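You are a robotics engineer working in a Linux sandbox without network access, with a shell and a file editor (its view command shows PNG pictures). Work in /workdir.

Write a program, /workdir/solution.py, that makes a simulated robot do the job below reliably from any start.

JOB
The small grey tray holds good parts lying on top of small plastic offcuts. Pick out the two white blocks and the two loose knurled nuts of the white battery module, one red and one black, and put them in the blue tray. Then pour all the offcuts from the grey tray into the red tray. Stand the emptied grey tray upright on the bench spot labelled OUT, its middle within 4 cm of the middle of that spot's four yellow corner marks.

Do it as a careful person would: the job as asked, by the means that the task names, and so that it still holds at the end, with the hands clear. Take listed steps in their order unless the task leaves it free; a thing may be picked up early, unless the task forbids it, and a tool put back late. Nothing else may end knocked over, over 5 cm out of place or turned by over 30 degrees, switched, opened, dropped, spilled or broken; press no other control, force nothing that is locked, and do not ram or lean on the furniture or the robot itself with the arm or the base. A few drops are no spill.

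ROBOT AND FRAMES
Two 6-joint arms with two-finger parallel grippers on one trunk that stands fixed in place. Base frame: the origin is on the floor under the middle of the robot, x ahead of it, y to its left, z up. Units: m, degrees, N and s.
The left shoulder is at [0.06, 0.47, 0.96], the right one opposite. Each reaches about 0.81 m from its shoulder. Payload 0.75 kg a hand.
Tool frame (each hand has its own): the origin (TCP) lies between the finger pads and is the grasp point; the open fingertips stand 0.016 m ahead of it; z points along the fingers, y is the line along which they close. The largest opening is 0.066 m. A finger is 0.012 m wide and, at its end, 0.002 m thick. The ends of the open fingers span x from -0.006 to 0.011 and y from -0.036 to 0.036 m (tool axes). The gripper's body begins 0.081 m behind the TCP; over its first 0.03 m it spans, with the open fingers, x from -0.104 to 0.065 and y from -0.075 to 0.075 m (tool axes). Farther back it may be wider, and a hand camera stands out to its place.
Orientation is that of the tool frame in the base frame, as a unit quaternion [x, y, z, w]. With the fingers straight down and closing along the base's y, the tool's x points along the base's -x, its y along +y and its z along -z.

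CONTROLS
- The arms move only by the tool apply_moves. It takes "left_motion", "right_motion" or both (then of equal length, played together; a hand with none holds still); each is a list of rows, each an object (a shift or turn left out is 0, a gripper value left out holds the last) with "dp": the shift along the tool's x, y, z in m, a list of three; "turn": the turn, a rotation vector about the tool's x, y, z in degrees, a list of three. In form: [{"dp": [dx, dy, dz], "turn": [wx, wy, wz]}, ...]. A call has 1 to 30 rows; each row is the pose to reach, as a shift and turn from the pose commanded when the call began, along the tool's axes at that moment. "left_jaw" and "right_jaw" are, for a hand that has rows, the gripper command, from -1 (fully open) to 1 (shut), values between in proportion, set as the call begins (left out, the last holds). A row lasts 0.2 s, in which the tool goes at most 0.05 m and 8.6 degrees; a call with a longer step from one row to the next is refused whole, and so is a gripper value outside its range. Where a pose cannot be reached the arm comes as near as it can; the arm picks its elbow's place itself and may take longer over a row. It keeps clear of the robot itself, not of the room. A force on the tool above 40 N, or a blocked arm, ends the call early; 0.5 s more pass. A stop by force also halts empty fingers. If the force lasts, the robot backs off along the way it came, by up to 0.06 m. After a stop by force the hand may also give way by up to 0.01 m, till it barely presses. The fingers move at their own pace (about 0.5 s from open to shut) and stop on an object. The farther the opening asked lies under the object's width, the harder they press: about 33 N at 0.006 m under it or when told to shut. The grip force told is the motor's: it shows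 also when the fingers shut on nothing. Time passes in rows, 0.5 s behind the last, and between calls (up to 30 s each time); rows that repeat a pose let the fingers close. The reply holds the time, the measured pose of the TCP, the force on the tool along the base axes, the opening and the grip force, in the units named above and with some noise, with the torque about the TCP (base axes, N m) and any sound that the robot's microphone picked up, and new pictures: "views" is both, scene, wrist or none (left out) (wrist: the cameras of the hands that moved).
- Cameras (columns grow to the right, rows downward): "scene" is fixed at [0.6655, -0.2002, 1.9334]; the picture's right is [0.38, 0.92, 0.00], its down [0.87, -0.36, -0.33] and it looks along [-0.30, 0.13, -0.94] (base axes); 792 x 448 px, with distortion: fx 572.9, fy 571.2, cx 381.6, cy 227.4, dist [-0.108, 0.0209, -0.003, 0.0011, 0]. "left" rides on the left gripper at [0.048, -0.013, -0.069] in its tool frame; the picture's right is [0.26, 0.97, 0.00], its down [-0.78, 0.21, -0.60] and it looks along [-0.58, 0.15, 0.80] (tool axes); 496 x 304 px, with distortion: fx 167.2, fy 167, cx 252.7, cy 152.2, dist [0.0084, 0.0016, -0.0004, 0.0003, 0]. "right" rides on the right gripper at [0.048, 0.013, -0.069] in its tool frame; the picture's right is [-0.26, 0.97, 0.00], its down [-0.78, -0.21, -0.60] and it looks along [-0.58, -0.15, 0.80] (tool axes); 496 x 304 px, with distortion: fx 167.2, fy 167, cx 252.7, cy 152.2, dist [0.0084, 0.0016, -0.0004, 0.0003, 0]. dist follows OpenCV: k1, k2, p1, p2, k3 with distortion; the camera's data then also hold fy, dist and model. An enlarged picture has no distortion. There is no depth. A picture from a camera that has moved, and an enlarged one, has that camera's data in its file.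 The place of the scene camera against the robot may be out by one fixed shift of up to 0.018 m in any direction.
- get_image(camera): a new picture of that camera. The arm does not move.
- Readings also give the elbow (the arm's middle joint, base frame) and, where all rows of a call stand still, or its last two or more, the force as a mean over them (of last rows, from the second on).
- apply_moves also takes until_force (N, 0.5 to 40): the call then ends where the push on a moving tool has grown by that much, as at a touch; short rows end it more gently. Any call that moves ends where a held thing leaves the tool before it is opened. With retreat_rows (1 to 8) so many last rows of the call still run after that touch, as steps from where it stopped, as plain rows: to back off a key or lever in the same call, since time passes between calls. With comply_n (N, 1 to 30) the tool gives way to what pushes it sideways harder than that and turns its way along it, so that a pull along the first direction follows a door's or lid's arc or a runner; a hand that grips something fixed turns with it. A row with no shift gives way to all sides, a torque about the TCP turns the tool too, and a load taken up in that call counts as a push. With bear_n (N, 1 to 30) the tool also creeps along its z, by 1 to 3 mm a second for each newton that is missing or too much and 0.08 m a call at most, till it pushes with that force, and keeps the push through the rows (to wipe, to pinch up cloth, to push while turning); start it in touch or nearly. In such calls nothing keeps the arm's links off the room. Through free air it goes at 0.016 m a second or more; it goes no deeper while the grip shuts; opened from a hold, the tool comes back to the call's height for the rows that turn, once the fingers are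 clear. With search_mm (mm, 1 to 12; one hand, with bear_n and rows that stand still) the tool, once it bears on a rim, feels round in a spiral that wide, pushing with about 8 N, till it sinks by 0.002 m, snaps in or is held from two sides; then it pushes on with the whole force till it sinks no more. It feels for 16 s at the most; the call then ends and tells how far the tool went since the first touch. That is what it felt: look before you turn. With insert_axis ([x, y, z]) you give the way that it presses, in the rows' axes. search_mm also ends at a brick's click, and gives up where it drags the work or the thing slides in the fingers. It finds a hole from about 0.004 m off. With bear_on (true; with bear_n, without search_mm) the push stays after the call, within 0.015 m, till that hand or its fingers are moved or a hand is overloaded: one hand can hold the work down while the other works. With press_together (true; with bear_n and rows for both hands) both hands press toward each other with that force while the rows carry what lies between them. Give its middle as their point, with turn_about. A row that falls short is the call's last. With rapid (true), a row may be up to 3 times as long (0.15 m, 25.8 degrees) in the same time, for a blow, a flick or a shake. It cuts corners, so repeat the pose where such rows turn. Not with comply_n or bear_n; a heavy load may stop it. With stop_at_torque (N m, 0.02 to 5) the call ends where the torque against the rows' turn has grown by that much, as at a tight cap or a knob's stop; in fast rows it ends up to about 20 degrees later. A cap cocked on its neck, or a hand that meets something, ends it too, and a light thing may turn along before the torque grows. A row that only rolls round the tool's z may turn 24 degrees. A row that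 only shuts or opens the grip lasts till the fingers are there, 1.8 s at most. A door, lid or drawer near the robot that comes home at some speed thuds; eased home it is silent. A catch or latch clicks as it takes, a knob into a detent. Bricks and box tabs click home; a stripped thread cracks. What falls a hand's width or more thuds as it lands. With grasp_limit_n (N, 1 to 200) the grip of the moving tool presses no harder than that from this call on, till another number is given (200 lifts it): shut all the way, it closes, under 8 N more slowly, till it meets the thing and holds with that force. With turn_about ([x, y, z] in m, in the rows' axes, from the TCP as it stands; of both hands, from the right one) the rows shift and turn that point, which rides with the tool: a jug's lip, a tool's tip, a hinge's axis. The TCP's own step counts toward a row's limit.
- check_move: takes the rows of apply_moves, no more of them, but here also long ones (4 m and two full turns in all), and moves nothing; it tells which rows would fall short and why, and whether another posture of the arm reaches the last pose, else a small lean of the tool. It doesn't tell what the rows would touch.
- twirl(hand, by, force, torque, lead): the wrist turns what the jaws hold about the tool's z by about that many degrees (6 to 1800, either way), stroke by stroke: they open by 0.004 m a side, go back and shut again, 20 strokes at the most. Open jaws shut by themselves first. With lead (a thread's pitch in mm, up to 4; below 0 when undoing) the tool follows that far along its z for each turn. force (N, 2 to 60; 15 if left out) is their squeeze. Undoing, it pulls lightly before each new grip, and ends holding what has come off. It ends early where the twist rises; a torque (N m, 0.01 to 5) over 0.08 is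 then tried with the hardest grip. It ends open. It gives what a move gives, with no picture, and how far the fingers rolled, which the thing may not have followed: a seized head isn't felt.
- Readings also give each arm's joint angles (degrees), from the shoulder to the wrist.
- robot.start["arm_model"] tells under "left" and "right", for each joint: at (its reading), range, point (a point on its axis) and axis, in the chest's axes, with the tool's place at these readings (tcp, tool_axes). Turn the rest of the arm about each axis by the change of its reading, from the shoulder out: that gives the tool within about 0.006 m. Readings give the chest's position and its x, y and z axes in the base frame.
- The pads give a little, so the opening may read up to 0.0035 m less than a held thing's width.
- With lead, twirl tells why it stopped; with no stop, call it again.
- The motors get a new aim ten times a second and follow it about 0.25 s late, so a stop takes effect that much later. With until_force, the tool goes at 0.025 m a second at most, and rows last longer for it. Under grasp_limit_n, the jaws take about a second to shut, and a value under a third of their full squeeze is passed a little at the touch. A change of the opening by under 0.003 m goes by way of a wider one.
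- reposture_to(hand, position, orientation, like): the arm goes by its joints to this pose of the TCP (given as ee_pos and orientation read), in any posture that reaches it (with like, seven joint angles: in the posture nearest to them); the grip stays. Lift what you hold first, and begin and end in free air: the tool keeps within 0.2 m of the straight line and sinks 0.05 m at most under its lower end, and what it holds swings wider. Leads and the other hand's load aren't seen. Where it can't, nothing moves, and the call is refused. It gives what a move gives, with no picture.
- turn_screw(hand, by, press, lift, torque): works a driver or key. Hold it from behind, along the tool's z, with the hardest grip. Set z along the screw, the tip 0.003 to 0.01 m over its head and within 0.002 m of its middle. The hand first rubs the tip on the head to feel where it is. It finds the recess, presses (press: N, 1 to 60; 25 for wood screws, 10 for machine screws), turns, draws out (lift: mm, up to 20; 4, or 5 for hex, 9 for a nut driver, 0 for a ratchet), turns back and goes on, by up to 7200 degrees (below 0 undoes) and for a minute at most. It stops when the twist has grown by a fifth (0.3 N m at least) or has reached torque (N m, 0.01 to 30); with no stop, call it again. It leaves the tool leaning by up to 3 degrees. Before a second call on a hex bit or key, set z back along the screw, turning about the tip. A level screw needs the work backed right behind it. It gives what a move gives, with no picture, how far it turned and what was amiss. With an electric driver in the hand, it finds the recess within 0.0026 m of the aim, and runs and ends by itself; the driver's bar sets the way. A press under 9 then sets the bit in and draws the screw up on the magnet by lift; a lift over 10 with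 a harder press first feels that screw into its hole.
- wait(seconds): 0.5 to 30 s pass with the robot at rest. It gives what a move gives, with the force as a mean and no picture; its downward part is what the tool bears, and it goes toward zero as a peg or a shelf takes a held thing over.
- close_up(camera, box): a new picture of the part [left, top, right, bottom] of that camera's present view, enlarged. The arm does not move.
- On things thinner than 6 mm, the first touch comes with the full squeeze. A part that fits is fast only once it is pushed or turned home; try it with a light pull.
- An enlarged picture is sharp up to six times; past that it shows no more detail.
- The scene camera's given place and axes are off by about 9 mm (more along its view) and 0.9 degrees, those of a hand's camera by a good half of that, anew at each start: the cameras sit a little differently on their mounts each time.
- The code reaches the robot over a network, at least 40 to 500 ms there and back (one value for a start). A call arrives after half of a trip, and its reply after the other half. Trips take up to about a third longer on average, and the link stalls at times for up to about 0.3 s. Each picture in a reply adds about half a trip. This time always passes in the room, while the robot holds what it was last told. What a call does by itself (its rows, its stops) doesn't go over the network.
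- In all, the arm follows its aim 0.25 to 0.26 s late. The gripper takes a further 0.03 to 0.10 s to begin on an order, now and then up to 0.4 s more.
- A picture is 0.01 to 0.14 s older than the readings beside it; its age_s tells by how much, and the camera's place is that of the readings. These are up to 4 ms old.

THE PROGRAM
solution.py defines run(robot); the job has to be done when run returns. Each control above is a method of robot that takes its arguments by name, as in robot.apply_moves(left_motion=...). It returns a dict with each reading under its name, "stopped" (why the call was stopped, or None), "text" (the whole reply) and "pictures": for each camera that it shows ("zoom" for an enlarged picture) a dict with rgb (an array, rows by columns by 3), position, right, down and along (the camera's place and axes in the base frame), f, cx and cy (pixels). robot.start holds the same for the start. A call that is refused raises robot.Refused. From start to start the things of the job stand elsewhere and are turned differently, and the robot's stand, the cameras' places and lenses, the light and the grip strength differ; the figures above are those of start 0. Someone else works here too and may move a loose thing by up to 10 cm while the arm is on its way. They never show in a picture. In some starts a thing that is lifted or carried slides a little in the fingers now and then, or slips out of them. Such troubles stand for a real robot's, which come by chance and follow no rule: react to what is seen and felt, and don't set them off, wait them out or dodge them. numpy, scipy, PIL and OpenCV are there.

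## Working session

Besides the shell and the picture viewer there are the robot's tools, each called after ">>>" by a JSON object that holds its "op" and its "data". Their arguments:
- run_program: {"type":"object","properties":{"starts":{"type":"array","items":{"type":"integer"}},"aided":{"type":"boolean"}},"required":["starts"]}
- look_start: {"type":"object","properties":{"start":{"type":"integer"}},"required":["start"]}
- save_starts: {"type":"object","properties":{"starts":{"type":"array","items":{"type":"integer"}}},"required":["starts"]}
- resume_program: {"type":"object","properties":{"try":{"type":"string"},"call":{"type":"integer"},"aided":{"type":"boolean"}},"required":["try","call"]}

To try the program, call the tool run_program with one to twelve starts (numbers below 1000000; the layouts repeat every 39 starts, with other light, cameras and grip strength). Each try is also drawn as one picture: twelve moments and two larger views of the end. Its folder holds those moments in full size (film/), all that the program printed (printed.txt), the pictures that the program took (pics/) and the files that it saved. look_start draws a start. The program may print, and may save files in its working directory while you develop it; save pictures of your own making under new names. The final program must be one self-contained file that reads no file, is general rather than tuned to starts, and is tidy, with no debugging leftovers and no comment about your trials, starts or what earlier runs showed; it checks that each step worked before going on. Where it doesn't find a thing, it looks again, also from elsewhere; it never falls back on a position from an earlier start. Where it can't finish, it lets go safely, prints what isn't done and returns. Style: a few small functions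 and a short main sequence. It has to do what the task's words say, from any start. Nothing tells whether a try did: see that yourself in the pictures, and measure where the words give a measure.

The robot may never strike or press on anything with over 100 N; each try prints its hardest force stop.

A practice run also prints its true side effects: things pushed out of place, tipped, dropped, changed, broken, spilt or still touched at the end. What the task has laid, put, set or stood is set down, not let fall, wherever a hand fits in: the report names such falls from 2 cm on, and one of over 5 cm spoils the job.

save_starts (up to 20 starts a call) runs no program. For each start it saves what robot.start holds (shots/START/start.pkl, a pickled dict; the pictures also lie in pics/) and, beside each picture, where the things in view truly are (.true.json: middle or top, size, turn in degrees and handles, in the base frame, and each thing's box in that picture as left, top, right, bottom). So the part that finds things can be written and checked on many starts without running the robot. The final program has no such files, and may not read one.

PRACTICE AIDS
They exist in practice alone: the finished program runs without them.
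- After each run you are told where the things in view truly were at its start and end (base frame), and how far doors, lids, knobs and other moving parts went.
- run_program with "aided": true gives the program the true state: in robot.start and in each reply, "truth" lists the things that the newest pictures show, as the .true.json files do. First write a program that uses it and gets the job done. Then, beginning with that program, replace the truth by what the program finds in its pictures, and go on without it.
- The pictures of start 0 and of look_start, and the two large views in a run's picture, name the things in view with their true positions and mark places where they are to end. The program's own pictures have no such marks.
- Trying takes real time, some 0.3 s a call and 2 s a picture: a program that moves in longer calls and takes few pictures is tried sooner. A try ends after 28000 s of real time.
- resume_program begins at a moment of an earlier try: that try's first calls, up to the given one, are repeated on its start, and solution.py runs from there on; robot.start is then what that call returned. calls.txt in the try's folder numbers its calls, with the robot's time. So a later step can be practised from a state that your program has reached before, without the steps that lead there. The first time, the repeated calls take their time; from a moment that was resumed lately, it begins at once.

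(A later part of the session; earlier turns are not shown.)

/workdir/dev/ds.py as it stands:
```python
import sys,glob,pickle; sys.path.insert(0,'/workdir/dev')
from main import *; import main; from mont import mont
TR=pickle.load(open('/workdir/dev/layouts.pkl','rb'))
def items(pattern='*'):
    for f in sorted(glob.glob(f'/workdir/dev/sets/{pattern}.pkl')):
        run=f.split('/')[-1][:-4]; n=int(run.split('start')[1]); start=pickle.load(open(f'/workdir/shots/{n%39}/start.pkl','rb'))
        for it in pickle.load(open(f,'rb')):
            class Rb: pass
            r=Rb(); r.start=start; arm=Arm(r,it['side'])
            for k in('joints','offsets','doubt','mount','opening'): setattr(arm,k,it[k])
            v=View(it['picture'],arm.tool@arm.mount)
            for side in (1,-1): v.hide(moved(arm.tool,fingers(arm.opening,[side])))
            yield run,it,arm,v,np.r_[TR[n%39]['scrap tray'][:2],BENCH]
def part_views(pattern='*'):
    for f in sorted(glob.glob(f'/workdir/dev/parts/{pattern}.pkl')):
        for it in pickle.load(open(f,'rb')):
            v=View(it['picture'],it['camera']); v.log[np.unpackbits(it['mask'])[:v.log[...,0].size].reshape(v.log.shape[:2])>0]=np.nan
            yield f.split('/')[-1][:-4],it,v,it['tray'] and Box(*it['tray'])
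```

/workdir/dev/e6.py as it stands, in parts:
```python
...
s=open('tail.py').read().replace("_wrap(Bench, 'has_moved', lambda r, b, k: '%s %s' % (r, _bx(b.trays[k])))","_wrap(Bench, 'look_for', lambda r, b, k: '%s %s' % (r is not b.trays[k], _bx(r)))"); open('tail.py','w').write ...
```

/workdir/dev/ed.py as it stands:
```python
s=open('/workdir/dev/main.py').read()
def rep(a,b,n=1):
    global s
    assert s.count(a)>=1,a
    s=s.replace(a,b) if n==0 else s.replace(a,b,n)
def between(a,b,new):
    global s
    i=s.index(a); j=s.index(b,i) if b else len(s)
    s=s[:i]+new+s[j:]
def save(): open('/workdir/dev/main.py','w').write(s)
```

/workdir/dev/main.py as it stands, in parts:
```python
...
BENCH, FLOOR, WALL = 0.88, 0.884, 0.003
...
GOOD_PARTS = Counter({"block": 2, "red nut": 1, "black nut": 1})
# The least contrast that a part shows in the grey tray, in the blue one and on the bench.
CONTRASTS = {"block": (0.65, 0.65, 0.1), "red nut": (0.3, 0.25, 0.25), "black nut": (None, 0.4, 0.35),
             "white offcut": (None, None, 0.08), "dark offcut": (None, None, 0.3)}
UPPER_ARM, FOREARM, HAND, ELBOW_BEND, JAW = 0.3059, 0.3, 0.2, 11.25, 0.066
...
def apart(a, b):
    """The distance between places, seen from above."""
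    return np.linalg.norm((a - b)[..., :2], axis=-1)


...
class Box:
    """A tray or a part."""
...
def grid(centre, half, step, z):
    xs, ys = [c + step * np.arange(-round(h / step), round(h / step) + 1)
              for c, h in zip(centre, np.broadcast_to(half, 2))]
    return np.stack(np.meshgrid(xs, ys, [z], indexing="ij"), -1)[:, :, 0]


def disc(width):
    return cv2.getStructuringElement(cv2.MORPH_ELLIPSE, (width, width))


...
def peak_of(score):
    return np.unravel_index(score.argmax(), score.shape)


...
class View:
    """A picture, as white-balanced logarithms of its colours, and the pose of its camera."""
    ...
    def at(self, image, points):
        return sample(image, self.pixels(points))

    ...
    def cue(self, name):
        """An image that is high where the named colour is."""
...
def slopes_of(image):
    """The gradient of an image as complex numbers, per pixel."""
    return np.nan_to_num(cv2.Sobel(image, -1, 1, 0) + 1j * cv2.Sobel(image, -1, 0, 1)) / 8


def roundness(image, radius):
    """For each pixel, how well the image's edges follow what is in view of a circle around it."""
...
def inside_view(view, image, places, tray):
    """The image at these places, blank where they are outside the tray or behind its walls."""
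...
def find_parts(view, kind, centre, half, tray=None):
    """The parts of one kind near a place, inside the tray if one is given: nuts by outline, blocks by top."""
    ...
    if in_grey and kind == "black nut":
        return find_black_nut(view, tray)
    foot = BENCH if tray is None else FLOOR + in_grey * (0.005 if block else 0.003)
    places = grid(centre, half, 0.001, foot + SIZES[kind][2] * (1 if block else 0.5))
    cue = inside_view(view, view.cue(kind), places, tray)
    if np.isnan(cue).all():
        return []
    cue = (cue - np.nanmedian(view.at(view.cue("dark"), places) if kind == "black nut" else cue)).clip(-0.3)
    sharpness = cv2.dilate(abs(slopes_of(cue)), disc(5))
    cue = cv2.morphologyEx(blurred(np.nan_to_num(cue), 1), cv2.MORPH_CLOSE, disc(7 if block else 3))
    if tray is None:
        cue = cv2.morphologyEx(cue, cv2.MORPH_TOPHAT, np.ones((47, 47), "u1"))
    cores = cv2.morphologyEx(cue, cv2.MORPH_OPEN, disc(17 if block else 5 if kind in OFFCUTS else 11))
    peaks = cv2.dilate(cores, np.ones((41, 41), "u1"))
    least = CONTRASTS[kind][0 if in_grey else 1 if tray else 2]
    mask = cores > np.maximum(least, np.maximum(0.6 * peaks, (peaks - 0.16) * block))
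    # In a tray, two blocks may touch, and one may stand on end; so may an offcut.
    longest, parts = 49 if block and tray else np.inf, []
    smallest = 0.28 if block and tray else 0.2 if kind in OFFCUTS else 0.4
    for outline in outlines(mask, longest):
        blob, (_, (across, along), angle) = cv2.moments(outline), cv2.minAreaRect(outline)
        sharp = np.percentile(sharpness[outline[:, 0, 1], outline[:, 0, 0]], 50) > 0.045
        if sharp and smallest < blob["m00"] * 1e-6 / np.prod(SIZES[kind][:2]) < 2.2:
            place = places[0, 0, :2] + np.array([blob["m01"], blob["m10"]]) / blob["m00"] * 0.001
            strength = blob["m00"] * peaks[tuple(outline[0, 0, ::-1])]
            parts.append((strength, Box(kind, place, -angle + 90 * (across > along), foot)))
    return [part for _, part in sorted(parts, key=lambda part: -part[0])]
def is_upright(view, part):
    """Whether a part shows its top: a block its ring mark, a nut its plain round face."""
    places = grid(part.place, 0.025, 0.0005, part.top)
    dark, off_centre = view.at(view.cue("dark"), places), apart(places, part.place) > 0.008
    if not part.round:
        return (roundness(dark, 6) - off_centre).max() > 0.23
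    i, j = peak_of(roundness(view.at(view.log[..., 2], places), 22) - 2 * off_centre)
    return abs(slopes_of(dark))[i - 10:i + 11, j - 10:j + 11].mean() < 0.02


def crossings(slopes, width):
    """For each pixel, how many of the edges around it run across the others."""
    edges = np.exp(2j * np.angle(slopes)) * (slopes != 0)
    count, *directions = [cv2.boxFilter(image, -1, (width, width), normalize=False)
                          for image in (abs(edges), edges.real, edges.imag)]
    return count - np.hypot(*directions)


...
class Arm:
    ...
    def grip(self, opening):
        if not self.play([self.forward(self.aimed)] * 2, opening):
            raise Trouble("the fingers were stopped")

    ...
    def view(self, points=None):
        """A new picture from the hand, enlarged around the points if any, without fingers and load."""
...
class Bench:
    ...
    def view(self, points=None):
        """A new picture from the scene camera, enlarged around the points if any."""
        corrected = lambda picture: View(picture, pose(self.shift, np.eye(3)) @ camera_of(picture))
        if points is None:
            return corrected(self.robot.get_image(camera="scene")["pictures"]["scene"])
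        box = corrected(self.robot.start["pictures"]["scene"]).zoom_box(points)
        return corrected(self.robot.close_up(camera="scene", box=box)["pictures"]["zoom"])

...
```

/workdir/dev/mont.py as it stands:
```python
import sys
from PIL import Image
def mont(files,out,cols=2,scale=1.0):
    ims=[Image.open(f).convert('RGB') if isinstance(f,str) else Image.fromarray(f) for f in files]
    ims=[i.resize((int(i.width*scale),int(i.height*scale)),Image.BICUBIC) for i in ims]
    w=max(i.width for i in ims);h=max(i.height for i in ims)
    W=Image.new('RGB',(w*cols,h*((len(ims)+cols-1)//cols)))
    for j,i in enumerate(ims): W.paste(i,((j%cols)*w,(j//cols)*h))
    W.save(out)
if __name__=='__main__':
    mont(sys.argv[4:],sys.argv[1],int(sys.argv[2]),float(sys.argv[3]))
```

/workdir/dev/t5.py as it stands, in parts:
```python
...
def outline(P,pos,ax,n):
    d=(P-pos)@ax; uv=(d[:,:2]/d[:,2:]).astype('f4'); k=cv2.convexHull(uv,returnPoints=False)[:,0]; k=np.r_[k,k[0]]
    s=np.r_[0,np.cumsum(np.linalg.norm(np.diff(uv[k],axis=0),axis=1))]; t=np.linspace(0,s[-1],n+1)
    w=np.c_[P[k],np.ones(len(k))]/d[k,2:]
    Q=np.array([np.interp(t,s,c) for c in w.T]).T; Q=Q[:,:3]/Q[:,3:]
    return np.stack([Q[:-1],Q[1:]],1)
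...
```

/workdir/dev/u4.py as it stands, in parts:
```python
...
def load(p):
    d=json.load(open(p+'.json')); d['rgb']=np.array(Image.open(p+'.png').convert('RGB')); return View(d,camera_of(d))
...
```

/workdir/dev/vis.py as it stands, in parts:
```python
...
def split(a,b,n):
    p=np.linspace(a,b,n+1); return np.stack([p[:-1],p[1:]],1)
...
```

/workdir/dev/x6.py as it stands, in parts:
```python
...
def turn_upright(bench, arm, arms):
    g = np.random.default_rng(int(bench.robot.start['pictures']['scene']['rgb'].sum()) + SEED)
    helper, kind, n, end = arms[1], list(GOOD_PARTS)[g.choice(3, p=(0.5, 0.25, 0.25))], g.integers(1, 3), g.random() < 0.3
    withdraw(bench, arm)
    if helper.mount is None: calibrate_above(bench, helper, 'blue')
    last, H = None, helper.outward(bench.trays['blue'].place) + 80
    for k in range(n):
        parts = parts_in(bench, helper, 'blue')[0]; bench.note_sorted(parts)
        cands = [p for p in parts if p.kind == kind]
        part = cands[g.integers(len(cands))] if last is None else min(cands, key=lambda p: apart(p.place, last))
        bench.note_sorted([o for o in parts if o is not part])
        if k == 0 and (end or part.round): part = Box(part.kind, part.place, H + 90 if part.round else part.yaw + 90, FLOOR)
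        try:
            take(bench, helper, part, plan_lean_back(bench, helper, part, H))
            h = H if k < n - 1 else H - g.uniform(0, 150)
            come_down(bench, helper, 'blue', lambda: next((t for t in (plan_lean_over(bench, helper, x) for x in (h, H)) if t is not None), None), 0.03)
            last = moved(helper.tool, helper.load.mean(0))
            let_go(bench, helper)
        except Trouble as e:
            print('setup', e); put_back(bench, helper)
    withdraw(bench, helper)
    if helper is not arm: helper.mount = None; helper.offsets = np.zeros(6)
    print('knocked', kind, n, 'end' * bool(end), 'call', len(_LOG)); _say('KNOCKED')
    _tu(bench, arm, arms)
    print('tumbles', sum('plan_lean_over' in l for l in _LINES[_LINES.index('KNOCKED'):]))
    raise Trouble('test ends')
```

>>> {"op": "run_program", "data": {"starts": [9,10,11,12,13,14,17,16], "aided": true}}

```text
start 9: the program ran to its end; ended at 481 s after 315 calls; force stops 0; side effects: spacer tipped; module/black nut tipped; picture: runs/046_start9/film.png
truly, at the start (base frame, m): spacer block middle [0.42, 0.066, 0.9], turned 90.0 degrees; busbar tray top [0.408, -0.198, 0.884], turned -71.0 degrees; spacer block middle [0.42, 0.135, 0.898], turned 89.0 degrees; knurled terminal nut middle [0.436, 0.098, 0.894], turned 89.0 degrees; knurled terminal nut middle [0.404, 0.099, 0.894], turned 92.0 degrees; scrap tray middle [0.42, 0.1, 0.9], turned 90.0 degrees; reject tray middle [0.434, 0.368, 0.9], turned 99.0 degrees; plastic offcut middle [0.435, 0.075, 0.887], turned 90.0 degrees; plastic offcut middle [0.435, 0.12, 0.887], turned 110.0 degrees; plastic offcut middle [0.405, 0.075, 0.887], turned 130.0 degrees; plastic offcut middle [0.405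, 0.12, 0.887], turned 150.0 degrees; outfeed spot top [0.64, 0.13, 0.88], turned 90.0 degrees; busbar tray middle [0.408, -0.198, 0.89], turned -71.0 degrees; sponge middle [0.6, -0.375, 0.896]; knurled terminal nut middle [0.604, 0.4, 0.946], turned -87.0 degrees
truly, at the end (base frame, m): spacer block middle [0.428, -0.138, 0.894], turned 120.0 degrees; busbar tray top [0.408, -0.196, 0.884], turned -71.0 degrees; spacer block middle [0.381, -0.205, 0.893], turned 161.0 degrees; knurled terminal nut middle [0.396, -0.263, 0.896], turned 9.0 degrees; knurled terminal nut middle [0.455, -0.246, 0.891], turned -43.0 degrees; scrap tray middle [0.42, 0.101, 0.9], turned 90.0 degrees; reject tray middle [0.434, 0.368, 0.9], turned 99.0 degrees; plastic offcut middle [0.435, 0.08, 0.887], turned 90.0 degrees; plastic offcut middle [0.435, 0.115, 0.887], turned 111.0 degrees; plastic offcut middle [0.402, 0.073, 0.887], turned 122.0 degrees; plastic offcut middle [0.402, 0.121, 0.887], turned 154.0 degrees; outfeed spot top [0.64, 0.13, 0.88], turned 90.0 degrees; busbar tray middle [0.408, -0.196, 0.89], turned -71.0 degrees; battery module middle [0.656, -0.052, 0.913], turned 151.0 degrees; sponge middle [0.6, -0.375, 0.896]; knurled terminal nut middle [0.596, 0.54, 0.946], turned -87.0 degrees
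truly, parts that move: test button slides from 0 (shut) to 3 (open) mm: -0 at the start, -0 to -0 on the way, -0 at the end; probe switch turns from 0 (shut) to 90 (open) degrees: 0 at the start, 0 to 0 on the way, 0 at the end
Not done: test ends
calls 315 clock 480.6

start 10: the program ran to its end; ended at 466 s after 321 calls; force stops 0; side effects: spacer tipped; spacer tipped; module/black nut tipped; picture: runs/046_start10/film.png
truly, at the start (base frame, m): spacer block middle [0.42, 0.066, 0.9], turned 90.0 degrees; busbar tray top [0.46, -0.16, 0.884], turned -67.0 degrees; spacer block middle [0.42, 0.135, 0.898], turned 89.0 degrees; knurled terminal nut middle [0.436, 0.098, 0.894], turned 89.0 degrees; knurled terminal nut middle [0.404, 0.099, 0.894], turned 92.0 degrees; scrap tray middle [0.42, 0.1, 0.9], turned 90.0 degrees; reject tray middle [0.422, 0.38, 0.9], turned -93.0 degrees; plastic offcut middle [0.435, 0.075, 0.887], turned 90.0 degrees; plastic offcut middle [0.435, 0.12, 0.887], turned 110.0 degrees; plastic offcut middle [0.405, 0.075, 0.887], turned 130.0 degrees; plastic offcut middle [0.405, 0.12, 0.887], turned 150.0 degrees; outfeed spot top [0.64, 0.13, 0.88], turned 90.0 degrees; sponge middle [0.6, -0.375, 0.896]; knurled terminal nut middle [0.604, 0.4, 0.946], turned -87.0 degrees; busbar tray middle [0.46, -0.16, 0.89], turned -67.0 degrees
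truly, at the end (base frame, m): spacer block middle [0.469, -0.172, 0.902], turned -173.0 degrees; busbar tray top [0.461, -0.16, 0.884], turned -67.0 degrees; spacer block middle [0.42, -0.129, 0.897], turned -154.0 degrees; knurled terminal nut middle [0.413, -0.124, 0.917], turned -5.0 degrees; knurled terminal nut middle [0.454, -0.23, 0.895], turned -84.0 degrees; scrap tray middle [0.42, 0.101, 0.9], turned 90.0 degrees; reject tray middle [0.422, 0.38, 0.9], turned -93.0 degrees; plastic offcut middle [0.435, 0.079, 0.887], turned 88.0 degrees; plastic offcut middle [0.435, 0.118, 0.887], turned 109.0 degrees; plastic offcut middle [0.405, 0.075, 0.887], turned 129.0 degrees; plastic offcut middle [0.404, 0.121, 0.887], turned 153.0 degrees; outfeed spot top [0.64, 0.13, 0.88], turned 90.0 degrees; busbar tray middle [0.461, -0.16, 0.89], turned -67.0 degrees; battery module middle [0.663, -0.163, 0.913], turned -78.0 degrees; sponge middle [0.6, -0.375, 0.896]; knurled terminal nut middle [0.596, 0.54, 0.946], turned -87.0 degrees
truly, parts that move: test button slides from 0 (shut) to 3 (open) mm: -0 at the start, -0 to -0 on the way, -0 at the end; probe switch turns from 0 (shut) to 90 (open) degrees: 0 at the start, 0 to 0 on the way, 0 at the end
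Not done: test ends
calls 321 clock 466.3

start 11: the program ran to its end; ended at 551 s after 305 calls; force stops 0; side effects: spacer tipped; picture: runs/046_start11/film.png
truly, at the start (base frame, m): spacer block middle [0.42, 0.066, 0.9], turned 90.0 degrees; busbar tray top [0.438, -0.185, 0.884], turned 95.0 degrees; spacer block middle [0.42, 0.135, 0.898], turned 89.0 degrees; knurled terminal nut middle [0.436, 0.098, 0.894], turned 89.0 degrees; knurled terminal nut middle [0.404, 0.099, 0.894], turned 92.0 degrees; scrap tray middle [0.42, 0.1, 0.9], turned 90.0 degrees; reject tray middle [0.421, 0.364, 0.9], turned -102.0 degrees; plastic offcut middle [0.435, 0.075, 0.887], turned 90.0 degrees; plastic offcut middle [0.435, 0.12, 0.887], turned 110.0 degrees; plastic offcut middle [0.405, 0.075, 0.887], turned 130.0 degrees; plastic offcut middle [0.405, 0.12, 0.887], turned 150.0 degrees; outfeed spot top [0.64, 0.13, 0.88], turned 90.0 degrees; sponge middle [0.6, -0.375, 0.896]; busbar tray middle [0.438, -0.185, 0.89], turned 95.0 degrees; knurled terminal nut middle [0.604, 0.4, 0.946], turned -87.0 degrees
truly, at the end (base frame, m): spacer block middle [0.46, -0.143, 0.894], turned 126.0 degrees; busbar tray top [0.438, -0.186, 0.884], turned 95.0 degrees; spacer block middle [0.42, -0.262, 0.893], turned -69.0 degrees; knurled terminal nut middle [0.408, -0.196, 0.896], turned 10.0 degrees; knurled terminal nut middle [0.434, -0.112, 0.891], turned 37.0 degrees; scrap tray middle [0.42, 0.102, 0.9], turned 90.0 degrees; reject tray middle [0.421, 0.364, 0.9], turned -102.0 degrees; plastic offcut middle [0.435, 0.078, 0.887], turned 89.0 degrees; plastic offcut middle [0.435, 0.116, 0.887], turned 109.0 degrees; plastic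 offcut middle [0.402, 0.074, 0.887], turned 130.0 degrees; plastic offcut middle [0.404, 0.122, 0.887], turned 151.0 degrees; outfeed spot top [0.64, 0.13, 0.88], turned 90.0 degrees; busbar tray middle [0.438, -0.186, 0.89], turned 95.0 degrees; sponge middle [0.6, -0.375, 0.896]; battery module middle [0.689, -0.132, 0.913], turned 84.0 degrees; hex key middle [0.73, -0.36, 0.882], turned 110.0 degrees
truly, parts that move: test button slides from 0 (shut) to 3 (open) mm: -0 at the start, -0 to -0 on the way, -0 at the end; probe switch turns from 0 (shut) to 90 (open) degrees: 0 at the start, 0 to 0 on the way, 0 at the end; emergency stop button slides from 0 (shut) to 8 (open) mm: 0 at the start, 0 to 0 on the way, 0 at the end
setup the fingers have not closed on the red nut
setup the fingers have not closed on the red nut
Not done: test ends
calls 305 clock 551.0

start 12: the program ran to its end; ended at 462 s after 299 calls; force stops 0; side effects: spacer tipped; module/black nut tipped; picture: runs/046_start12/film.png
truly, at the start (base frame, m): spacer block middle [0.37, 0.116, 0.9], turned 90.0 degrees; busbar tray top [0.323, -0.13, 0.884], turned -70.0 degrees; spacer block middle [0.37, 0.185, 0.898], turned 89.0 degrees; knurled terminal nut middle [0.386, 0.148, 0.894], turned 89.0 degrees; knurled terminal nut middle [0.354, 0.149, 0.894], turned 92.0 degrees; scrap tray middle [0.37, 0.15, 0.9], turned 90.0 degrees; reject tray middle [0.332, 0.436, 0.9], turned -80.0 degrees; plastic offcut middle [0.385, 0.125, 0.887], turned 90.0 degrees; plastic offcut middle [0.385, 0.17, 0.887], turned 110.0 degrees; plastic offcut middle [0.355, 0.125, 0.887], turned 130.0 degrees; plastic offcut middle [0.355, 0.17, 0.887], turned 150.0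 degrees; outfeed spot top [0.59, 0.18, 0.88], turned 90.0 degrees; knurled terminal nut middle [0.554, 0.45, 0.946], turned -87.0 degrees; sponge middle [0.55, -0.325, 0.896]; battery module middle [0.55, 0.52, 0.913], turned -87.0 degrees; busbar tray middle [0.323, -0.13, 0.89], turned -70.0 degrees
truly, at the end (base frame, m): spacer block middle [0.269, -0.074, 0.894], turned -165.0 degrees; busbar tray top [0.324, -0.13, 0.884], turned -69.0 degrees; spacer block middle [0.31, -0.118, 0.893], turned 113.0 degrees; knurled terminal nut middle [0.315, -0.2, 0.896], turned 3.0 degrees; knurled terminal nut middle [0.372, -0.178, 0.891], turned -13.0 degrees; scrap tray middle [0.37, 0.15, 0.9], turned 90.0 degrees; reject tray middle [0.332, 0.436, 0.9], turned -80.0 degrees; plastic offcut middle [0.385, 0.126, 0.887], turned 74.0 degrees; plastic offcut middle [0.385, 0.17, 0.887], turned 109.0 degrees; plastic offcut middle [0.354, 0.123, 0.887], turned 128.0 degrees; plastic offcut middle [0.354, 0.167, 0.887], turned 153.0 degrees; outfeed spot top [0.59, 0.18, 0.88], turned 90.0 degrees; busbar tray middle [0.324, -0.13, 0.89], turned -69.0 degrees; sponge middle [0.55, -0.325, 0.896]; battery module middle [0.604, -0.038, 0.913], turned -42.0 degrees; knurled terminal nut middle [0.546, 0.59, 0.946], turned -87.0 degrees
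truly, parts that move: test button slides from 0 (shut) to 3 (open) mm: -0 at the start, -0 to -0 on the way, -0 at the end; emergency stop button slides from 0 (shut) to 8 (open) mm: 0 at the start, 0 to 0 on the way, 0 at the end
Not done: test ends
calls 299 clock 461.5

start 13: the program ran to its end; ended at 508 s after 357 calls; force stops 0; side effects: spacer tipped; module/black nut tipped; picture: runs/046_start13/film.png
truly, at the start (base frame, m): spacer block middle [0.42, 0.066, 0.9], turned 90.0 degrees; busbar tray top [0.386, -0.188, 0.884], turned -163.0 degrees; spacer block middle [0.42, 0.135, 0.898], turned 89.0 degrees; knurled terminal nut middle [0.436, 0.098, 0.894], turned 89.0 degrees; knurled terminal nut middle [0.404, 0.099, 0.894], turned 92.0 degrees; scrap tray middle [0.42, 0.1, 0.9], turned 90.0 degrees; reject tray middle [0.412, 0.331, 0.9], turned -77.0 degrees; plastic offcut middle [0.435, 0.075, 0.887], turned 90.0 degrees; plastic offcut middle [0.435, 0.12, 0.887], turned 110.0 degrees; plastic offcut middle [0.405, 0.075, 0.887], turned 130.0 degrees; plastic offcut middle [0.405, 0.12, 0.887], turned 150.0 degrees; outfeed spot top [0.64, 0.13, 0.88], turned 90.0 degrees; busbar tray middle [0.386, -0.188, 0.89], turned -163.0 degrees; sponge middle [0.6, -0.375, 0.896]; knurled terminal nut middle [0.604, 0.4, 0.946], turned -87.0 degrees
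truly, at the end (base frame, m): spacer block middle [0.456, -0.125, 0.894], turned 122.0 degrees; busbar tray top [0.406, -0.186, 0.884], turned -164.0 degrees; spacer block middle [0.388, -0.166, 0.893], turned -179.0 degrees; knurled terminal nut middle [0.483, -0.198, 0.891], turned -179.0 degrees; knurled terminal nut middle [0.356, -0.21, 0.896], turned -66.0 degrees; scrap tray middle [0.419, 0.101, 0.9], turned 90.0 degrees; reject tray middle [0.412, 0.331, 0.9], turned -77.0 degrees; plastic offcut middle [0.435, 0.077, 0.887], turned 90.0 degrees; plastic offcut middle [0.435, 0.118, 0.887], turned 109.0 degrees; plastic offcut middle [0.403, 0.074, 0.887], turned 131.0 degrees; plastic offcut middle [0.404, 0.12, 0.887], turned 151.0 degrees; outfeed spot top [0.64, 0.13, 0.88], turned 90.0 degrees; busbar tray middle [0.406, -0.186, 0.89], turned -164.0 degrees; sponge middle [0.6, -0.375, 0.896]; battery module middle [0.717, -0.138, 0.913], turned 100.0 degrees; knurled terminal nut middle [0.596, 0.54, 0.946], turned -87.0 degrees
truly, parts that move: test button slides from 0 (shut) to 3 (open) mm: -0 at the start, -0 to -0 on the way, -0 at the end; probe switch turns from 0 (shut) to 90 (open) degrees: 0 at the start, 0 to 0 on the way, 0 at the end
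Setback: the red nut has slipped out
Setback: the red nut is not where it was seen
Not done: test ends
calls 357 clock 508.3

start 14: the program ran to its end; ended at 514 s after 311 calls; force stops 0; side effects: spacer tipped; spacer tipped; module/black nut tipped; picture: runs/046_start14/film.png
truly, at the start (base frame, m): spacer block middle [0.42, 0.066, 0.9], turned 90.0 degrees; busbar tray top [0.414, -0.179, 0.884], turned 124.0 degrees; spacer block middle [0.42, 0.135, 0.898], turned 89.0 degrees; knurled terminal nut middle [0.436, 0.098, 0.894], turned 89.0 degrees; knurled terminal nut middle [0.404, 0.099, 0.894], turned 92.0 degrees; scrap tray middle [0.42, 0.1, 0.9], turned 90.0 degrees; reject tray middle [0.445, 0.418, 0.9], turned -92.0 degrees; plastic offcut middle [0.435, 0.075, 0.887], turned 90.0 degrees; plastic offcut middle [0.435, 0.12, 0.887], turned 110.0 degrees; plastic offcut middle [0.405, 0.075, 0.887], turned 130.0 degrees; plastic offcut middle [0.405, 0.12, 0.887], turned 150.0 degrees; outfeed spot top [0.64, 0.13, 0.88], turned 90.0 degrees; sponge middle [0.6, -0.375, 0.896]; busbar tray middle [0.414, -0.179, 0.89], turned 124.0 degrees; knurled terminal nut middle [0.604, 0.4, 0.946], turned -87.0 degrees
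truly, at the end (base frame, m): spacer block middle [0.467, -0.199, 0.897], turned -162.0 degrees; busbar tray top [0.415, -0.179, 0.884], turned 124.0 degrees; spacer block middle [0.373, -0.172, 0.897], turned 159.0 degrees; knurled terminal nut middle [0.41, -0.122, 0.891], turned -109.0 degrees; knurled terminal nut middle [0.435, -0.263, 0.891], turned 22.0 degrees; scrap tray middle [0.42, 0.101, 0.9], turned 90.0 degrees; reject tray middle [0.445, 0.418, 0.9], turned -92.0 degrees; plastic offcut middle [0.435, 0.08, 0.887], turned 89.0 degrees; plastic offcut middle [0.436, 0.117, 0.887], turned 110.0 degrees; plastic offcut middle [0.403, 0.074, 0.887], turned 124.0 degrees; plastic offcut middle [0.404, 0.121, 0.887], turned 151.0 degrees; outfeed spot top [0.64, 0.13, 0.88], turned 90.0 degrees; busbar tray middle [0.415, -0.179, 0.89], turned 124.0 degrees; sponge middle [0.6, -0.375, 0.896]; battery module middle [0.714, -0.113, 0.913], turned 97.0 degrees; knurled terminal nut middle [0.596, 0.54, 0.946], turned -87.0 degrees
truly, parts that move: test button slides from 0 (shut) to 3 (open) mm: -0 at the start, -0 to -0 on the way, -0 at the end; probe switch turns from 0 (shut) to 90 (open) degrees: 0 at the start, 0 to 0 on the way, 0 at the end
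setup the fingers have not closed on the red nut
Not done: test ends
calls 311 clock 513.9

start 17: the program ran to its end; ended at 445 s after 257 calls; force stops 0; side effects: spacer tipped; module/black nut tipped; picture: runs/046_start17/film.png
truly, at the start (base frame, m): spacer block middle [0.42, -0.234, 0.9], turned 90.0 degrees; busbar tray top [0.497, -0.424, 0.884], turned -85.0 degrees; spacer block middle [0.42, -0.165, 0.898], turned 89.0 degrees; knurled terminal nut middle [0.436, -0.202, 0.894], turned 89.0 degrees; knurled terminal nut middle [0.404, -0.201, 0.894], turned 92.0 degrees; scrap tray middle [0.42, -0.2, 0.9], turned 90.0 degrees; reject tray middle [0.386, 0.12, 0.9], turned 55.0 degrees; plastic offcut middle [0.435, -0.225, 0.887], turned 90.0 degrees; plastic offcut middle [0.435, -0.18, 0.887], turned 110.0 degrees; plastic offcut middle [0.405, -0.225, 0.887], turned 130.0 degrees; plastic offcut middle [0.405, -0.18, 0.887], turned 150.0 degrees; outfeed spot top [0.64, -0.17, 0.88], turned 90.0 degrees; busbar tray middle [0.497, -0.424, 0.89], turned -85.0 degrees; marker pen middle [0.549, 0.65, 0.889], turned 92.0 degrees; knurled terminal nut middle [0.596, 0.24, 0.946], turned -87.0 degrees
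truly, at the end (base frame, m): spacer block middle [0.526, -0.347, 0.894], turned 16.0 degrees; busbar tray top [0.498, -0.419, 0.884], turned -85.0 degrees; spacer block middle [0.465, -0.411, 0.893], turned -16.0 degrees; knurled terminal nut middle [0.455, -0.345, 0.891], turned 144.0 degrees; knurled terminal nut middle [0.523, -0.418, 0.896], turned -12.0 degrees; scrap tray middle [0.42, -0.2, 0.9], turned 90.0 degrees; reject tray middle [0.386, 0.12, 0.9], turned 55.0 degrees; plastic offcut middle [0.433, -0.226, 0.887], turned 88.0 degrees; plastic offcut middle [0.432, -0.185, 0.887], turned 112.0 degrees; plastic offcut middle [0.403, -0.231, 0.887], turned 133.0 degrees; plastic offcut middle [0.405, -0.18, 0.887], turned 151.0 degrees; outfeed spot top [0.64, -0.17, 0.88], turned 90.0 degrees; marker pen middle [0.549, 0.65, 0.889], turned 92.0 degrees; busbar tray middle [0.498, -0.419, 0.89], turned -85.0 degrees; sponge middle [0.6, -0.675, 0.896]
truly, parts that move: test button slides from 0 (shut) to 3 (open) mm: -0 at the start, -0 to -0 on the way, -0 at the end
Not done: test ends
calls 257 clock 444.6

start 16: the program ran to its end; ended at 461 s after 305 calls; force stops 0; side effects: spacer tipped; spacer tipped; module/black nut tipped; picture: runs/046_start16/film.png
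truly, at the start (base frame, m): spacer block middle [0.47, 0.116, 0.9], turned 90.0 degrees; busbar tray top [0.4, -0.163, 0.884], turned 80.0 degrees; spacer block middle [0.47, 0.185, 0.898], turned 89.0 degrees; knurled terminal nut middle [0.486, 0.148, 0.894], turned 89.0 degrees; knurled terminal nut middle [0.454, 0.149, 0.894], turned 92.0 degrees; scrap tray middle [0.47, 0.15, 0.9], turned 90.0 degrees; reject tray middle [0.458, 0.382, 0.9], turned -97.0 degrees; plastic offcut middle [0.485, 0.125, 0.887], turned 90.0 degrees; plastic offcut middle [0.485, 0.17, 0.887], turned 110.0 degrees; plastic offcut middle [0.455, 0.125, 0.887], turned 130.0 degrees; plastic offcut middle [0.455, 0.17, 0.887], turned 150.0 degrees; outfeed spot top [0.69, 0.18, 0.88], turned 90.0 degrees; busbar tray middle [0.4, -0.163, 0.89], turned 80.0 degrees; knurled terminal nut middle [0.654, 0.45, 0.946], turned -87.0 degrees
truly, at the end (base frame, m): spacer block middle [0.359, -0.218, 0.897], turned 111.0 degrees; busbar tray top [0.401, -0.163, 0.884], turned 80.0 degrees; spacer block middle [0.401, -0.143, 0.904], turned -169.0 degrees; knurled terminal nut middle [0.425, -0.21, 0.896], turned -7.0 degrees; knurled terminal nut middle [0.353, -0.173, 0.891], turned 28.0 degrees; scrap tray middle [0.47, 0.151, 0.9], turned 90.0 degrees; reject tray middle [0.458, 0.382, 0.9], turned -97.0 degrees; plastic offcut middle [0.485, 0.126, 0.887], turned 89.0 degrees; plastic offcut middle [0.484, 0.168, 0.887], turned 113.0 degrees; plastic offcut middle [0.456, 0.124, 0.887], turned 127.0 degrees; plastic offcut middle [0.456, 0.17, 0.887], turned 156.0 degrees; outfeed spot top [0.69, 0.18, 0.88], turned 90.0 degrees; busbar tray middle [0.401, -0.163, 0.89], turned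 80.0 degrees; sponge middle [0.65, -0.325, 0.896]; battery module middle [0.693, -0.082, 0.913], turned 83.0 degrees; knurled terminal nut middle [0.646, 0.59, 0.946], turned -87.0 degrees
truly, parts that move: test button slides from 0 (shut) to 3 (open) mm: -0 at the start, -0 to -0 on the way, -0 at the end; probe switch turns from 0 (shut) to 90 (open) degrees: 0 at the start, 0 to 0 on the way, 0 at the end
setup the fingers have not closed on the red nut
setup the fingers have not closed on the red nut
Not done: test ends
calls 305 clock 460.6
```

```bash
cd /workdir/dev; cat > ds2.py <<'E'
import sys,glob,pickle; sys.path.insert(0,'/workdir/dev')
from main import *; import main
def tipped_views(pattern='04[6-9]*'):
    for f in sorted(glob.glob(f'/workdir/runs/{pattern}/views.pkl')):
        for n,it in enumerate(pickle.load(open(f,'rb'))):
            v=View(it['picture'],it['camera']); v.log[np.unpackbits(it['mask'])[:v.log[...,0].size].reshape(v.log.shape[:2])>0]=np.nan
            T=it['truth']; nuts=[t for t in T if t['name'][0]=='k']
            for t in T:
                t['cls']=90*round(t.get('tilt',0)/90); t['end']=t['place'][2]>0.90
                t['kind']='block'
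                if t['name'][0]=='k':
                    pl=grid(t['place'],0.005,0.001,t['place'][2]); r=np.nanmean(v.at(v.cue('red'),pl))
                    t['kind']='hidden' if np.isnan(r) else 'red nut' if r>0.25 else 'black nut'
            yield f.split('/')[-2],n,it,v,Box(*it['tray']),T
E
cat > u7.py <<'E'
from ds2 import *
import warnings; warnings.simplefilter('ignore')
S={}; O=[]; last={}
for run,n,it,v,tray,T in tipped_views():
    F={k:find_parts(v,k,tray.place,0.6*tray.size[0],tray) for k in GOOD_PARTS}
    last[run]=[(t['kind'],t['cls']) for t in T]
    for t in T:
        if t['kind']=='hidden' or np.isnan(v.at(v.log[...,0],grid(t['place'],0.012,0.004,t['place'][2]))).any(): continue
        c=[p for p in F[t['kind']] if apart(p.place,t['place'])<0.025]
        key=(t['kind'],t['cls'],bool(t['end']),it['arm']); s=S.setdefault(key,Counter()); s['n']+=1
        if c:
            p=min(c,key=lambda p:apart(p.place,t['place'])); s['found']+=1; s['up']+=bool(is_upright(v,p)); s['far']+=bool(apart(p.place,t['place'])>0.01)
    for k in F:
        for p in F[k]:
            if not any(apart(p.place,t['place'])<0.025 for t in T): print('phantom',run,n,k,p.place)
for k in sorted(S): print(k,dict(S[k]))
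for r in last: print(r,last[r])
E
python u7.py
```

```text
phantom 046_start11 19 block [ 0.42429331 -0.2775664   0.884     ]
('black nut', 0, False, 'left') {'n': 14, 'found': 14, 'up': 14, 'far': 0}
('black nut', 0, False, 'right') {'n': 64, 'found': 61, 'up': 61, 'far': 0}
('black nut', 90, False, 'left') {'n': 36, 'found': 24, 'up': 2, 'far': 5}
('black nut', 90, False, 'right') {'n': 89, 'found': 30, 'up': 2, 'far': 0}
('black nut', 180, False, 'left') {'n': 12, 'found': 12, 'up': 0, 'far': 0}
('black nut', 180, False, 'right') {'n': 40, 'found': 40, 'up': 0, 'far': 0}
('block', 0, False, 'left') {'n': 75, 'found': 75, 'up': 75, 'far': 0}
('block', 0, False, 'right') {'n': 234, 'found': 234, 'up': 234, 'far': 0}
('block', 90, False, 'left') {'n': 30, 'found': 24, 'up': 0, 'far': 0}
('block', 90, False, 'right') {'n': 97, 'found': 83, 'up': 0, 'far': 0}
('block', 90, True, 'left') {'n': 9, 'found': 9, 'up': 0, 'far': 9}
('block', 90, True, 'right') {'n': 24, 'found': 24, 'up': 0, 'far': 0}
('block', 180, False, 'left') {'n': 12, 'found': 12, 'up': 0, 'far': 0}
('block', 180, False, 'right') {'n': 34, 'found': 34, 'up': 0, 'far': 0}
('red nut', 0, False, 'left') {'n': 9, 'found': 9, 'up': 9, 'far': 0}
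('red nut', 0, False, 'right') {'n': 36, 'found': 36, 'up': 36, 'far': 0}
('red nut', 90, False, 'left') {'n': 36, 'found': 36, 'up': 4, 'far': 20}
('red nut', 90, False, 'right') {'n': 117, 'found': 117, 'up': 2, 'far': 0}
('red nut', 180, False, 'left') {'n': 12, 'found': 12, 'up': 0, 'far': 0}
('red nut', 180, False, 'right') {'n': 25, 'found': 25, 'up': 0, 'far': 0}
046_start10 [('block', 90), ('block', 90), ('black nut', 90)]
046_start11 [('block', 0), ('block', 180), ('red nut', 90), ('black nut', 0)]
046_start12 [('block', 180), ('block', 0), ('red nut', 90), ('black nut', 180)]
046_start13 [('block', 0), ('block', 180), ('red nut', 0), ('black nut', 90)]
046_start14 [('block', 90), ('block', 90), ('red nut', 180), ('black nut', 180)]
046_start16 [('block', 90), ('block', 90), ('red nut', 90), ('black nut', 180)]
046_start17 [('block', 0), ('block', 180), ('red nut', 180), ('black nut', 90)]
046_start9 [('block', 0), ('block', 180), ('red nut', 90), ('black nut', 180)]
```

```bash
cd /workdir/dev; cat > u8.py <<'E'
from ds2 import *
import warnings; warnings.simplefilter('ignore')
from mont import mont
rows={'black nut':[],'block':[]}
for run,n,it,v,tray,T in tipped_views():
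    for t in T:
        k=t['kind']
        if k not in rows or np.isnan(v.at(v.log[...,0],grid(t['place'],0.012,0.004,t['place'][2]))).any(): continue
        if not [p for p in find_parts(v,k,tray.place,0.6*tray.size[0],tray) if apart(p.place,t['place'])<0.025]:
            pl=grid(t['place'],0.03,0.0006,FLOOR+(0.007 if k!='block' else 0.02)); im=v.at(v.log,pl)
            cue=inside_view(v,v.cue(k),pl,tray); big=grid(tray.place,0.13,0.002,0.89)
            cue=cue-np.nanmedian(v.at(v.cue('dark'),big) if k!='block' else inside_view(v,v.cue(k),big,tray))
            g=lambda a:np.repeat(np.nan_to_num(a).clip(0,255).astype('u1')[...,None],3,2)
            rows[k].append(np.vstack([np.nan_to_num(np.exp(im)-8).clip(0,255).astype('u1'),g(cue*128),g(np.ptp(im,axis=2)*128)]))
print({k:len(r) for k,r in rows.items()})
out=[np.hstack(r[::max(1,len(r)//13)][:13]) for r in rows.values()]
cv2.imwrite('a.png',np.vstack(out)[...,::-1])
E
python u8.py
```

```text
{'black nut': 74, 'block': 20}
```

View /workdir/dev/a.png

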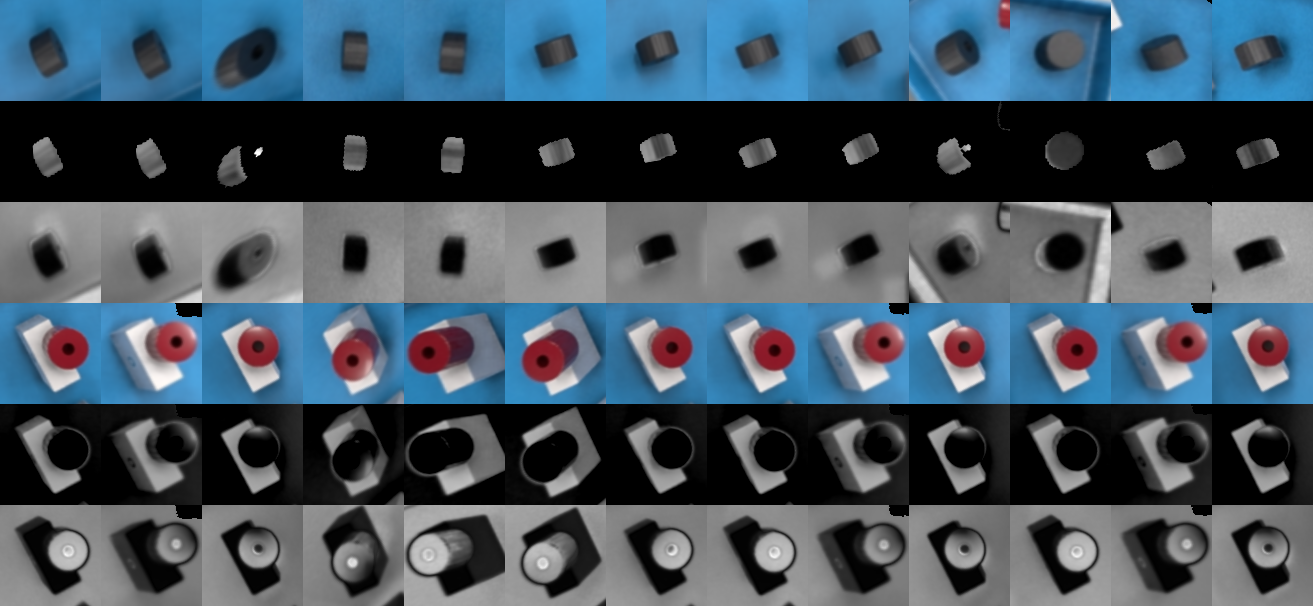

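```bash
cd /workdir/dev; cat > u9.py <<'E'
from ds2 import *
import ds, warnings; warnings.simplefilter('ignore')
src=open('main.py').read()
def variant(small,least,clip):
    s=src.replace('smallest = 0.28 if block and tray else','smallest = 0.28 if block and tray else %s if tray and not in_grey else'%small).replace('"black nut": (None, 0.4,','"black nut": (None, %s,'%least)
    s=s.replace('''    sharpness = cv2.dilate(abs(slopes_of(cue)), disc(5))
''','''    sharpness = cv2.dilate(abs(slopes_of(cue)), disc(5))
    if kind=='black nut' and tray: cue=cue.clip(None,%s)
'''%clip)
    G={}; exec(s,G); return G['find_parts']
VS={v:variant(*v) for v in((0.4,0.4,9),(0.28,0.4,9),(0.28,0.3,9),(0.28,0.3,0.5),(0.28,0.25,0.45),(0.22,0.25,0.45))}
S={v:Counter() for v in VS}
for run,n,it,v,tray,T in tipped_views():
    for key,fp in VS.items():
        F=fp(v,'black nut',tray.place,0.6*tray.size[0],tray)
        for t in T:
            if t['kind']!='black nut' or np.isnan(v.at(v.log[...,0],grid(t['place'],0.012,0.004,t['place'][2]))).any(): continue
            S[key]['miss%d'%t['cls']]+=not any(apart(p.place,t['place'])<0.025 for p in F)
        S[key]['phantom']+=sum(not any(apart(p.place,t['place'])<0.025 and t['kind'] in('black nut','hidden') for t in T) for p in F)
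for run,it,v,tray in ds.part_views('0[1-9]*'):
    if not tray or tray.kind!='blue': continue
    for key,fp in VS.items():
        for k in('black nut','red nut'):
            if k=='red nut' and key not in list(VS)[::5]: continue
            F=fp(v,k,tray.place,0.6*tray.size[0],tray); S[key]['old %s %s %d'%(k[:3],'taken' if k in it['taken'] else 'none',len(F))]+=1
for k in S: print(k,dict(sorted(S[k].items())))
E
time python u9.py
```

```text
(0.4, 0.4, 9) {'miss0': 3, 'miss180': 0, 'miss90': 71, 'old bla none 0': 433, 'old bla none 1': 2, 'old bla taken 0': 5, 'old bla taken 1': 145, 'old red none 0': 288, 'old red taken 0': 5, 'old red taken 1': 292, 'phantom': 2}
(0.28, 0.4, 9) {'miss0': 3, 'miss180': 0, 'miss90': 3, 'old bla none 0': 433, 'old bla none 1': 2, 'old bla taken 0': 5, 'old bla taken 1': 145, 'phantom': 6}
(0.28, 0.3, 9) {'miss0': 0, 'miss180': 0, 'miss90': 0, 'old bla none 0': 433, 'old bla none 1': 2, 'old bla taken 0': 4, 'old bla taken 1': 146, 'phantom': 6}
(0.28, 0.3, 0.5) {'miss0': 0, 'miss180': 0, 'miss90': 2, 'old bla none 0': 433, 'old bla none 1': 2, 'old bla taken 0': 4, 'old bla taken 1': 146, 'phantom': 4}
(0.28, 0.25, 0.45) {'miss0': 0, 'miss180': 0, 'miss90': 1, 'old bla none 0': 433, 'old bla none 1': 2, 'old bla taken 0': 4, 'old bla taken 1': 146, 'phantom': 6}
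(0.22, 0.25, 0.45) {'miss0': 0, 'miss180': 0, 'miss90': 0, 'old bla none 0': 433, 'old bla none 1': 2, 'old bla taken 0': 3, 'old bla taken 1': 147, 'old red none 0': 288, 'old red taken 0': 5, 'old red taken 1': 292, 'phantom': 7}
real	8m2.426s
user	7m47.728s
sys	0m12.701s
```

```bash
cd /workdir/dev; python - <<'E'
from ed import *
rep('''"black nut": (None, 0.4,''','''"black nut": (None, 0.3,''')
rep('''    # In a tray, two blocks may touch, and one may stand on end; so may an offcut.
''','''    # In a tray, two blocks may touch; what stands on end or lies on its side shows a smaller outline.
''')
rep('''    smallest = 0.28 if block and tray else''','''    smallest = 0.28 if tray and (block or not in_grey) else''')
save()
E
cat > u10.py <<'E'
from ds2 import *
import warnings; warnings.simplefilter('ignore')
O=[]; PH=[]
for run,n,it,v,tray,T in tipped_views():
    for k in GOOD_PARTS:
        for p in find_parts(v,k,tray.place,0.6*tray.size[0],tray):
            c=[t for t in T if t['kind']==k and apart(p.place,t['place'])<0.025]
            pl=grid(p.place,0.025,0.0005,p.top)
            if c:
                eye=v.camera[:3,3]; O.append(dict(run=run,k=k,tilt=c[0]['cls'],img=v.at(v.log,pl),arm=it['arm'],obl=np.degrees(np.arctan2(apart(eye,p.place),eye[2]-p.top))))
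            elif k!='red nut': PH.append(v.at(v.log,grid(p.place,0.05,0.0007,0.89))); print(run,n,k,[(t['kind'],t['cls']) for t in T if apart(p.place,t['place'])<0.03])
pickle.dump(O,open('u10.pkl','wb'))
cv2.imwrite('a.png',np.nan_to_num(np.exp(np.hstack(PH))-8).clip(0,255).astype('u1')[...,::-1])
E
python u10.py; cat > u11.py <<'E'
from ds import *
import warnings; warnings.simplefilter('ignore')
O=[o for o in pickle.load(open('t53.pkl','rb')) if not (o['run'] in('035_start141','030_start67') and o['tilt']==0)]+pickle.load(open('u10.pkl','rb')); c=np.hypot(*np.mgrid[-50:51,-50:51])
for o in O:
    if o['k']=='block': continue
    d=-o['img'].max(2); o['cls']=90*round(o['tilt']/90)
    r=roundness(o['img'][...,2],22)-2*(c>16); i,j=peak_of(r); o['roundb']=r.max()
    s=slopes_of(d); o['rough']=abs(s)[i-10:i+11,j-10:j+11].mean()*100; o['rough13']=abs(s)[i-13:i+14,j-13:j+14].mean()*100
    w=np.hypot(*(np.mgrid[:101,:101]-np.array([i,j])[:,None,None])); o['disc16']=abs(s)[w<16].mean()*100; o['disc18']=abs(s)[w<18].mean()*100
for k in ('red nut','black nut'):
    for cls in(0,90,180):
        S=[o for o in O if o['k']==k and o['cls']==cls]
        print(k,cls,len(S),*[(f,np.round(np.percentile([o[f] for o in S],(90,98,100) if (cls==0)!=(f=='roundb') else (0,2,10)),2).tolist()) for f in('roundb','rough','rough13','disc16','disc18')])
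E
python u11.py
```

```text
046_start11 19 block [('block', 90)]
046_start13 27 black nut [('red nut', 90)]
046_start13 28 black nut [('red nut', 90)]
046_start13 29 black nut [('red nut', 90)]
046_start9 27 black nut [('red nut', 90)]
046_start9 28 black nut [('red nut', 90)]
046_start9 29 black nut [('red nut', 90)]
red nut 0 294 ('roundb', [0.49, 0.62, 0.74]) ('rough', [0.57, 0.92, 5.57]) ('rough13', [1.05, 1.43, 5.35]) ('disc16', [1.03, 1.48, 5.32]) ('disc18', [1.85, 2.52, 5.27])
red nut 90 159 ('roundb', [0.74, 0.82, 0.83]) ('rough', [1.19, 1.73, 2.32]) ('rough13', [1.84, 2.37, 2.68]) ('disc16', [1.87, 2.28, 2.62]) ('disc18', [2.36, 2.43, 2.69])
red nut 180 64 ('roundb', [0.95, 0.97, 0.97]) ('rough', [5.34, 5.62, 6.39]) ('rough13', [4.09, 4.19, 4.76]) ('disc16', [3.82, 3.99, 4.42]) ('disc18', [3.23, 3.6, 3.83])
black nut 0 209 ('roundb', [0.61, 0.7, 0.75]) ('rough', [0.83, 1.0, 1.2]) ('rough13', [0.87, 1.0, 1.24]) ('disc16', [0.86, 1.0, 1.23]) ('disc18', [0.99, 1.15, 1.27])
black nut 90 139 ('roundb', [0.7, 0.76, 0.79]) ('rough', [1.67, 1.97, 2.07]) ('rough13', [2.04, 2.09, 2.43]) ('disc16', [1.96, 2.04, 2.41]) ('disc18', [2.28, 2.39, 2.57])
black nut 180 53 ('roundb', [0.94, 0.95, 0.95]) ('rough', [6.84, 6.9, 8.29]) ('rough13', [4.62, 4.84, 5.51]) ('disc16', [4.27, 4.53, 5.06]) ('disc18', [3.77, 3.95, 4.43])
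```

View /workdir/dev/a.png

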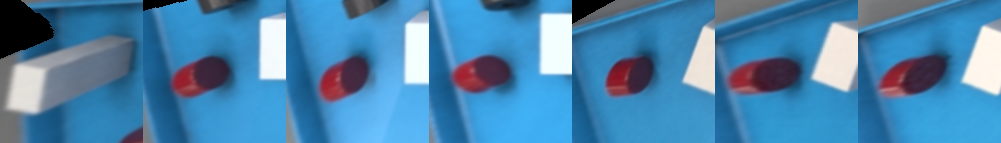

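```bash
cd /workdir/dev; python - <<'E'
from ed import *
between('''    i, j = peak_of(roundness(view.at(view.log[..., 2]''','def crossings','''    middle = places[peak_of(roundness(view.at(view.log[..., 2], places), 22) - 2 * off_centre)]
    return abs(slopes_of(dark))[apart(places, middle) < 0.008].mean() < 0.017


''')
save()
s=open('x6.py').read()
s=s.replace("    if helper is not arm: helper.mount = None","    helper.grip(JAW)\n    if helper is not arm: helper.mount = None").replace("p=(0.5, 0.25, 0.25)","p=(0.45, 0.1, 0.45)")
open('x6.py','w').write(s)
E
cd ..; (cat dev/main.py dev/tail.py; echo "SEED=2"; cat dev/x6.py) > solution.py
```

```text
(no output)
```

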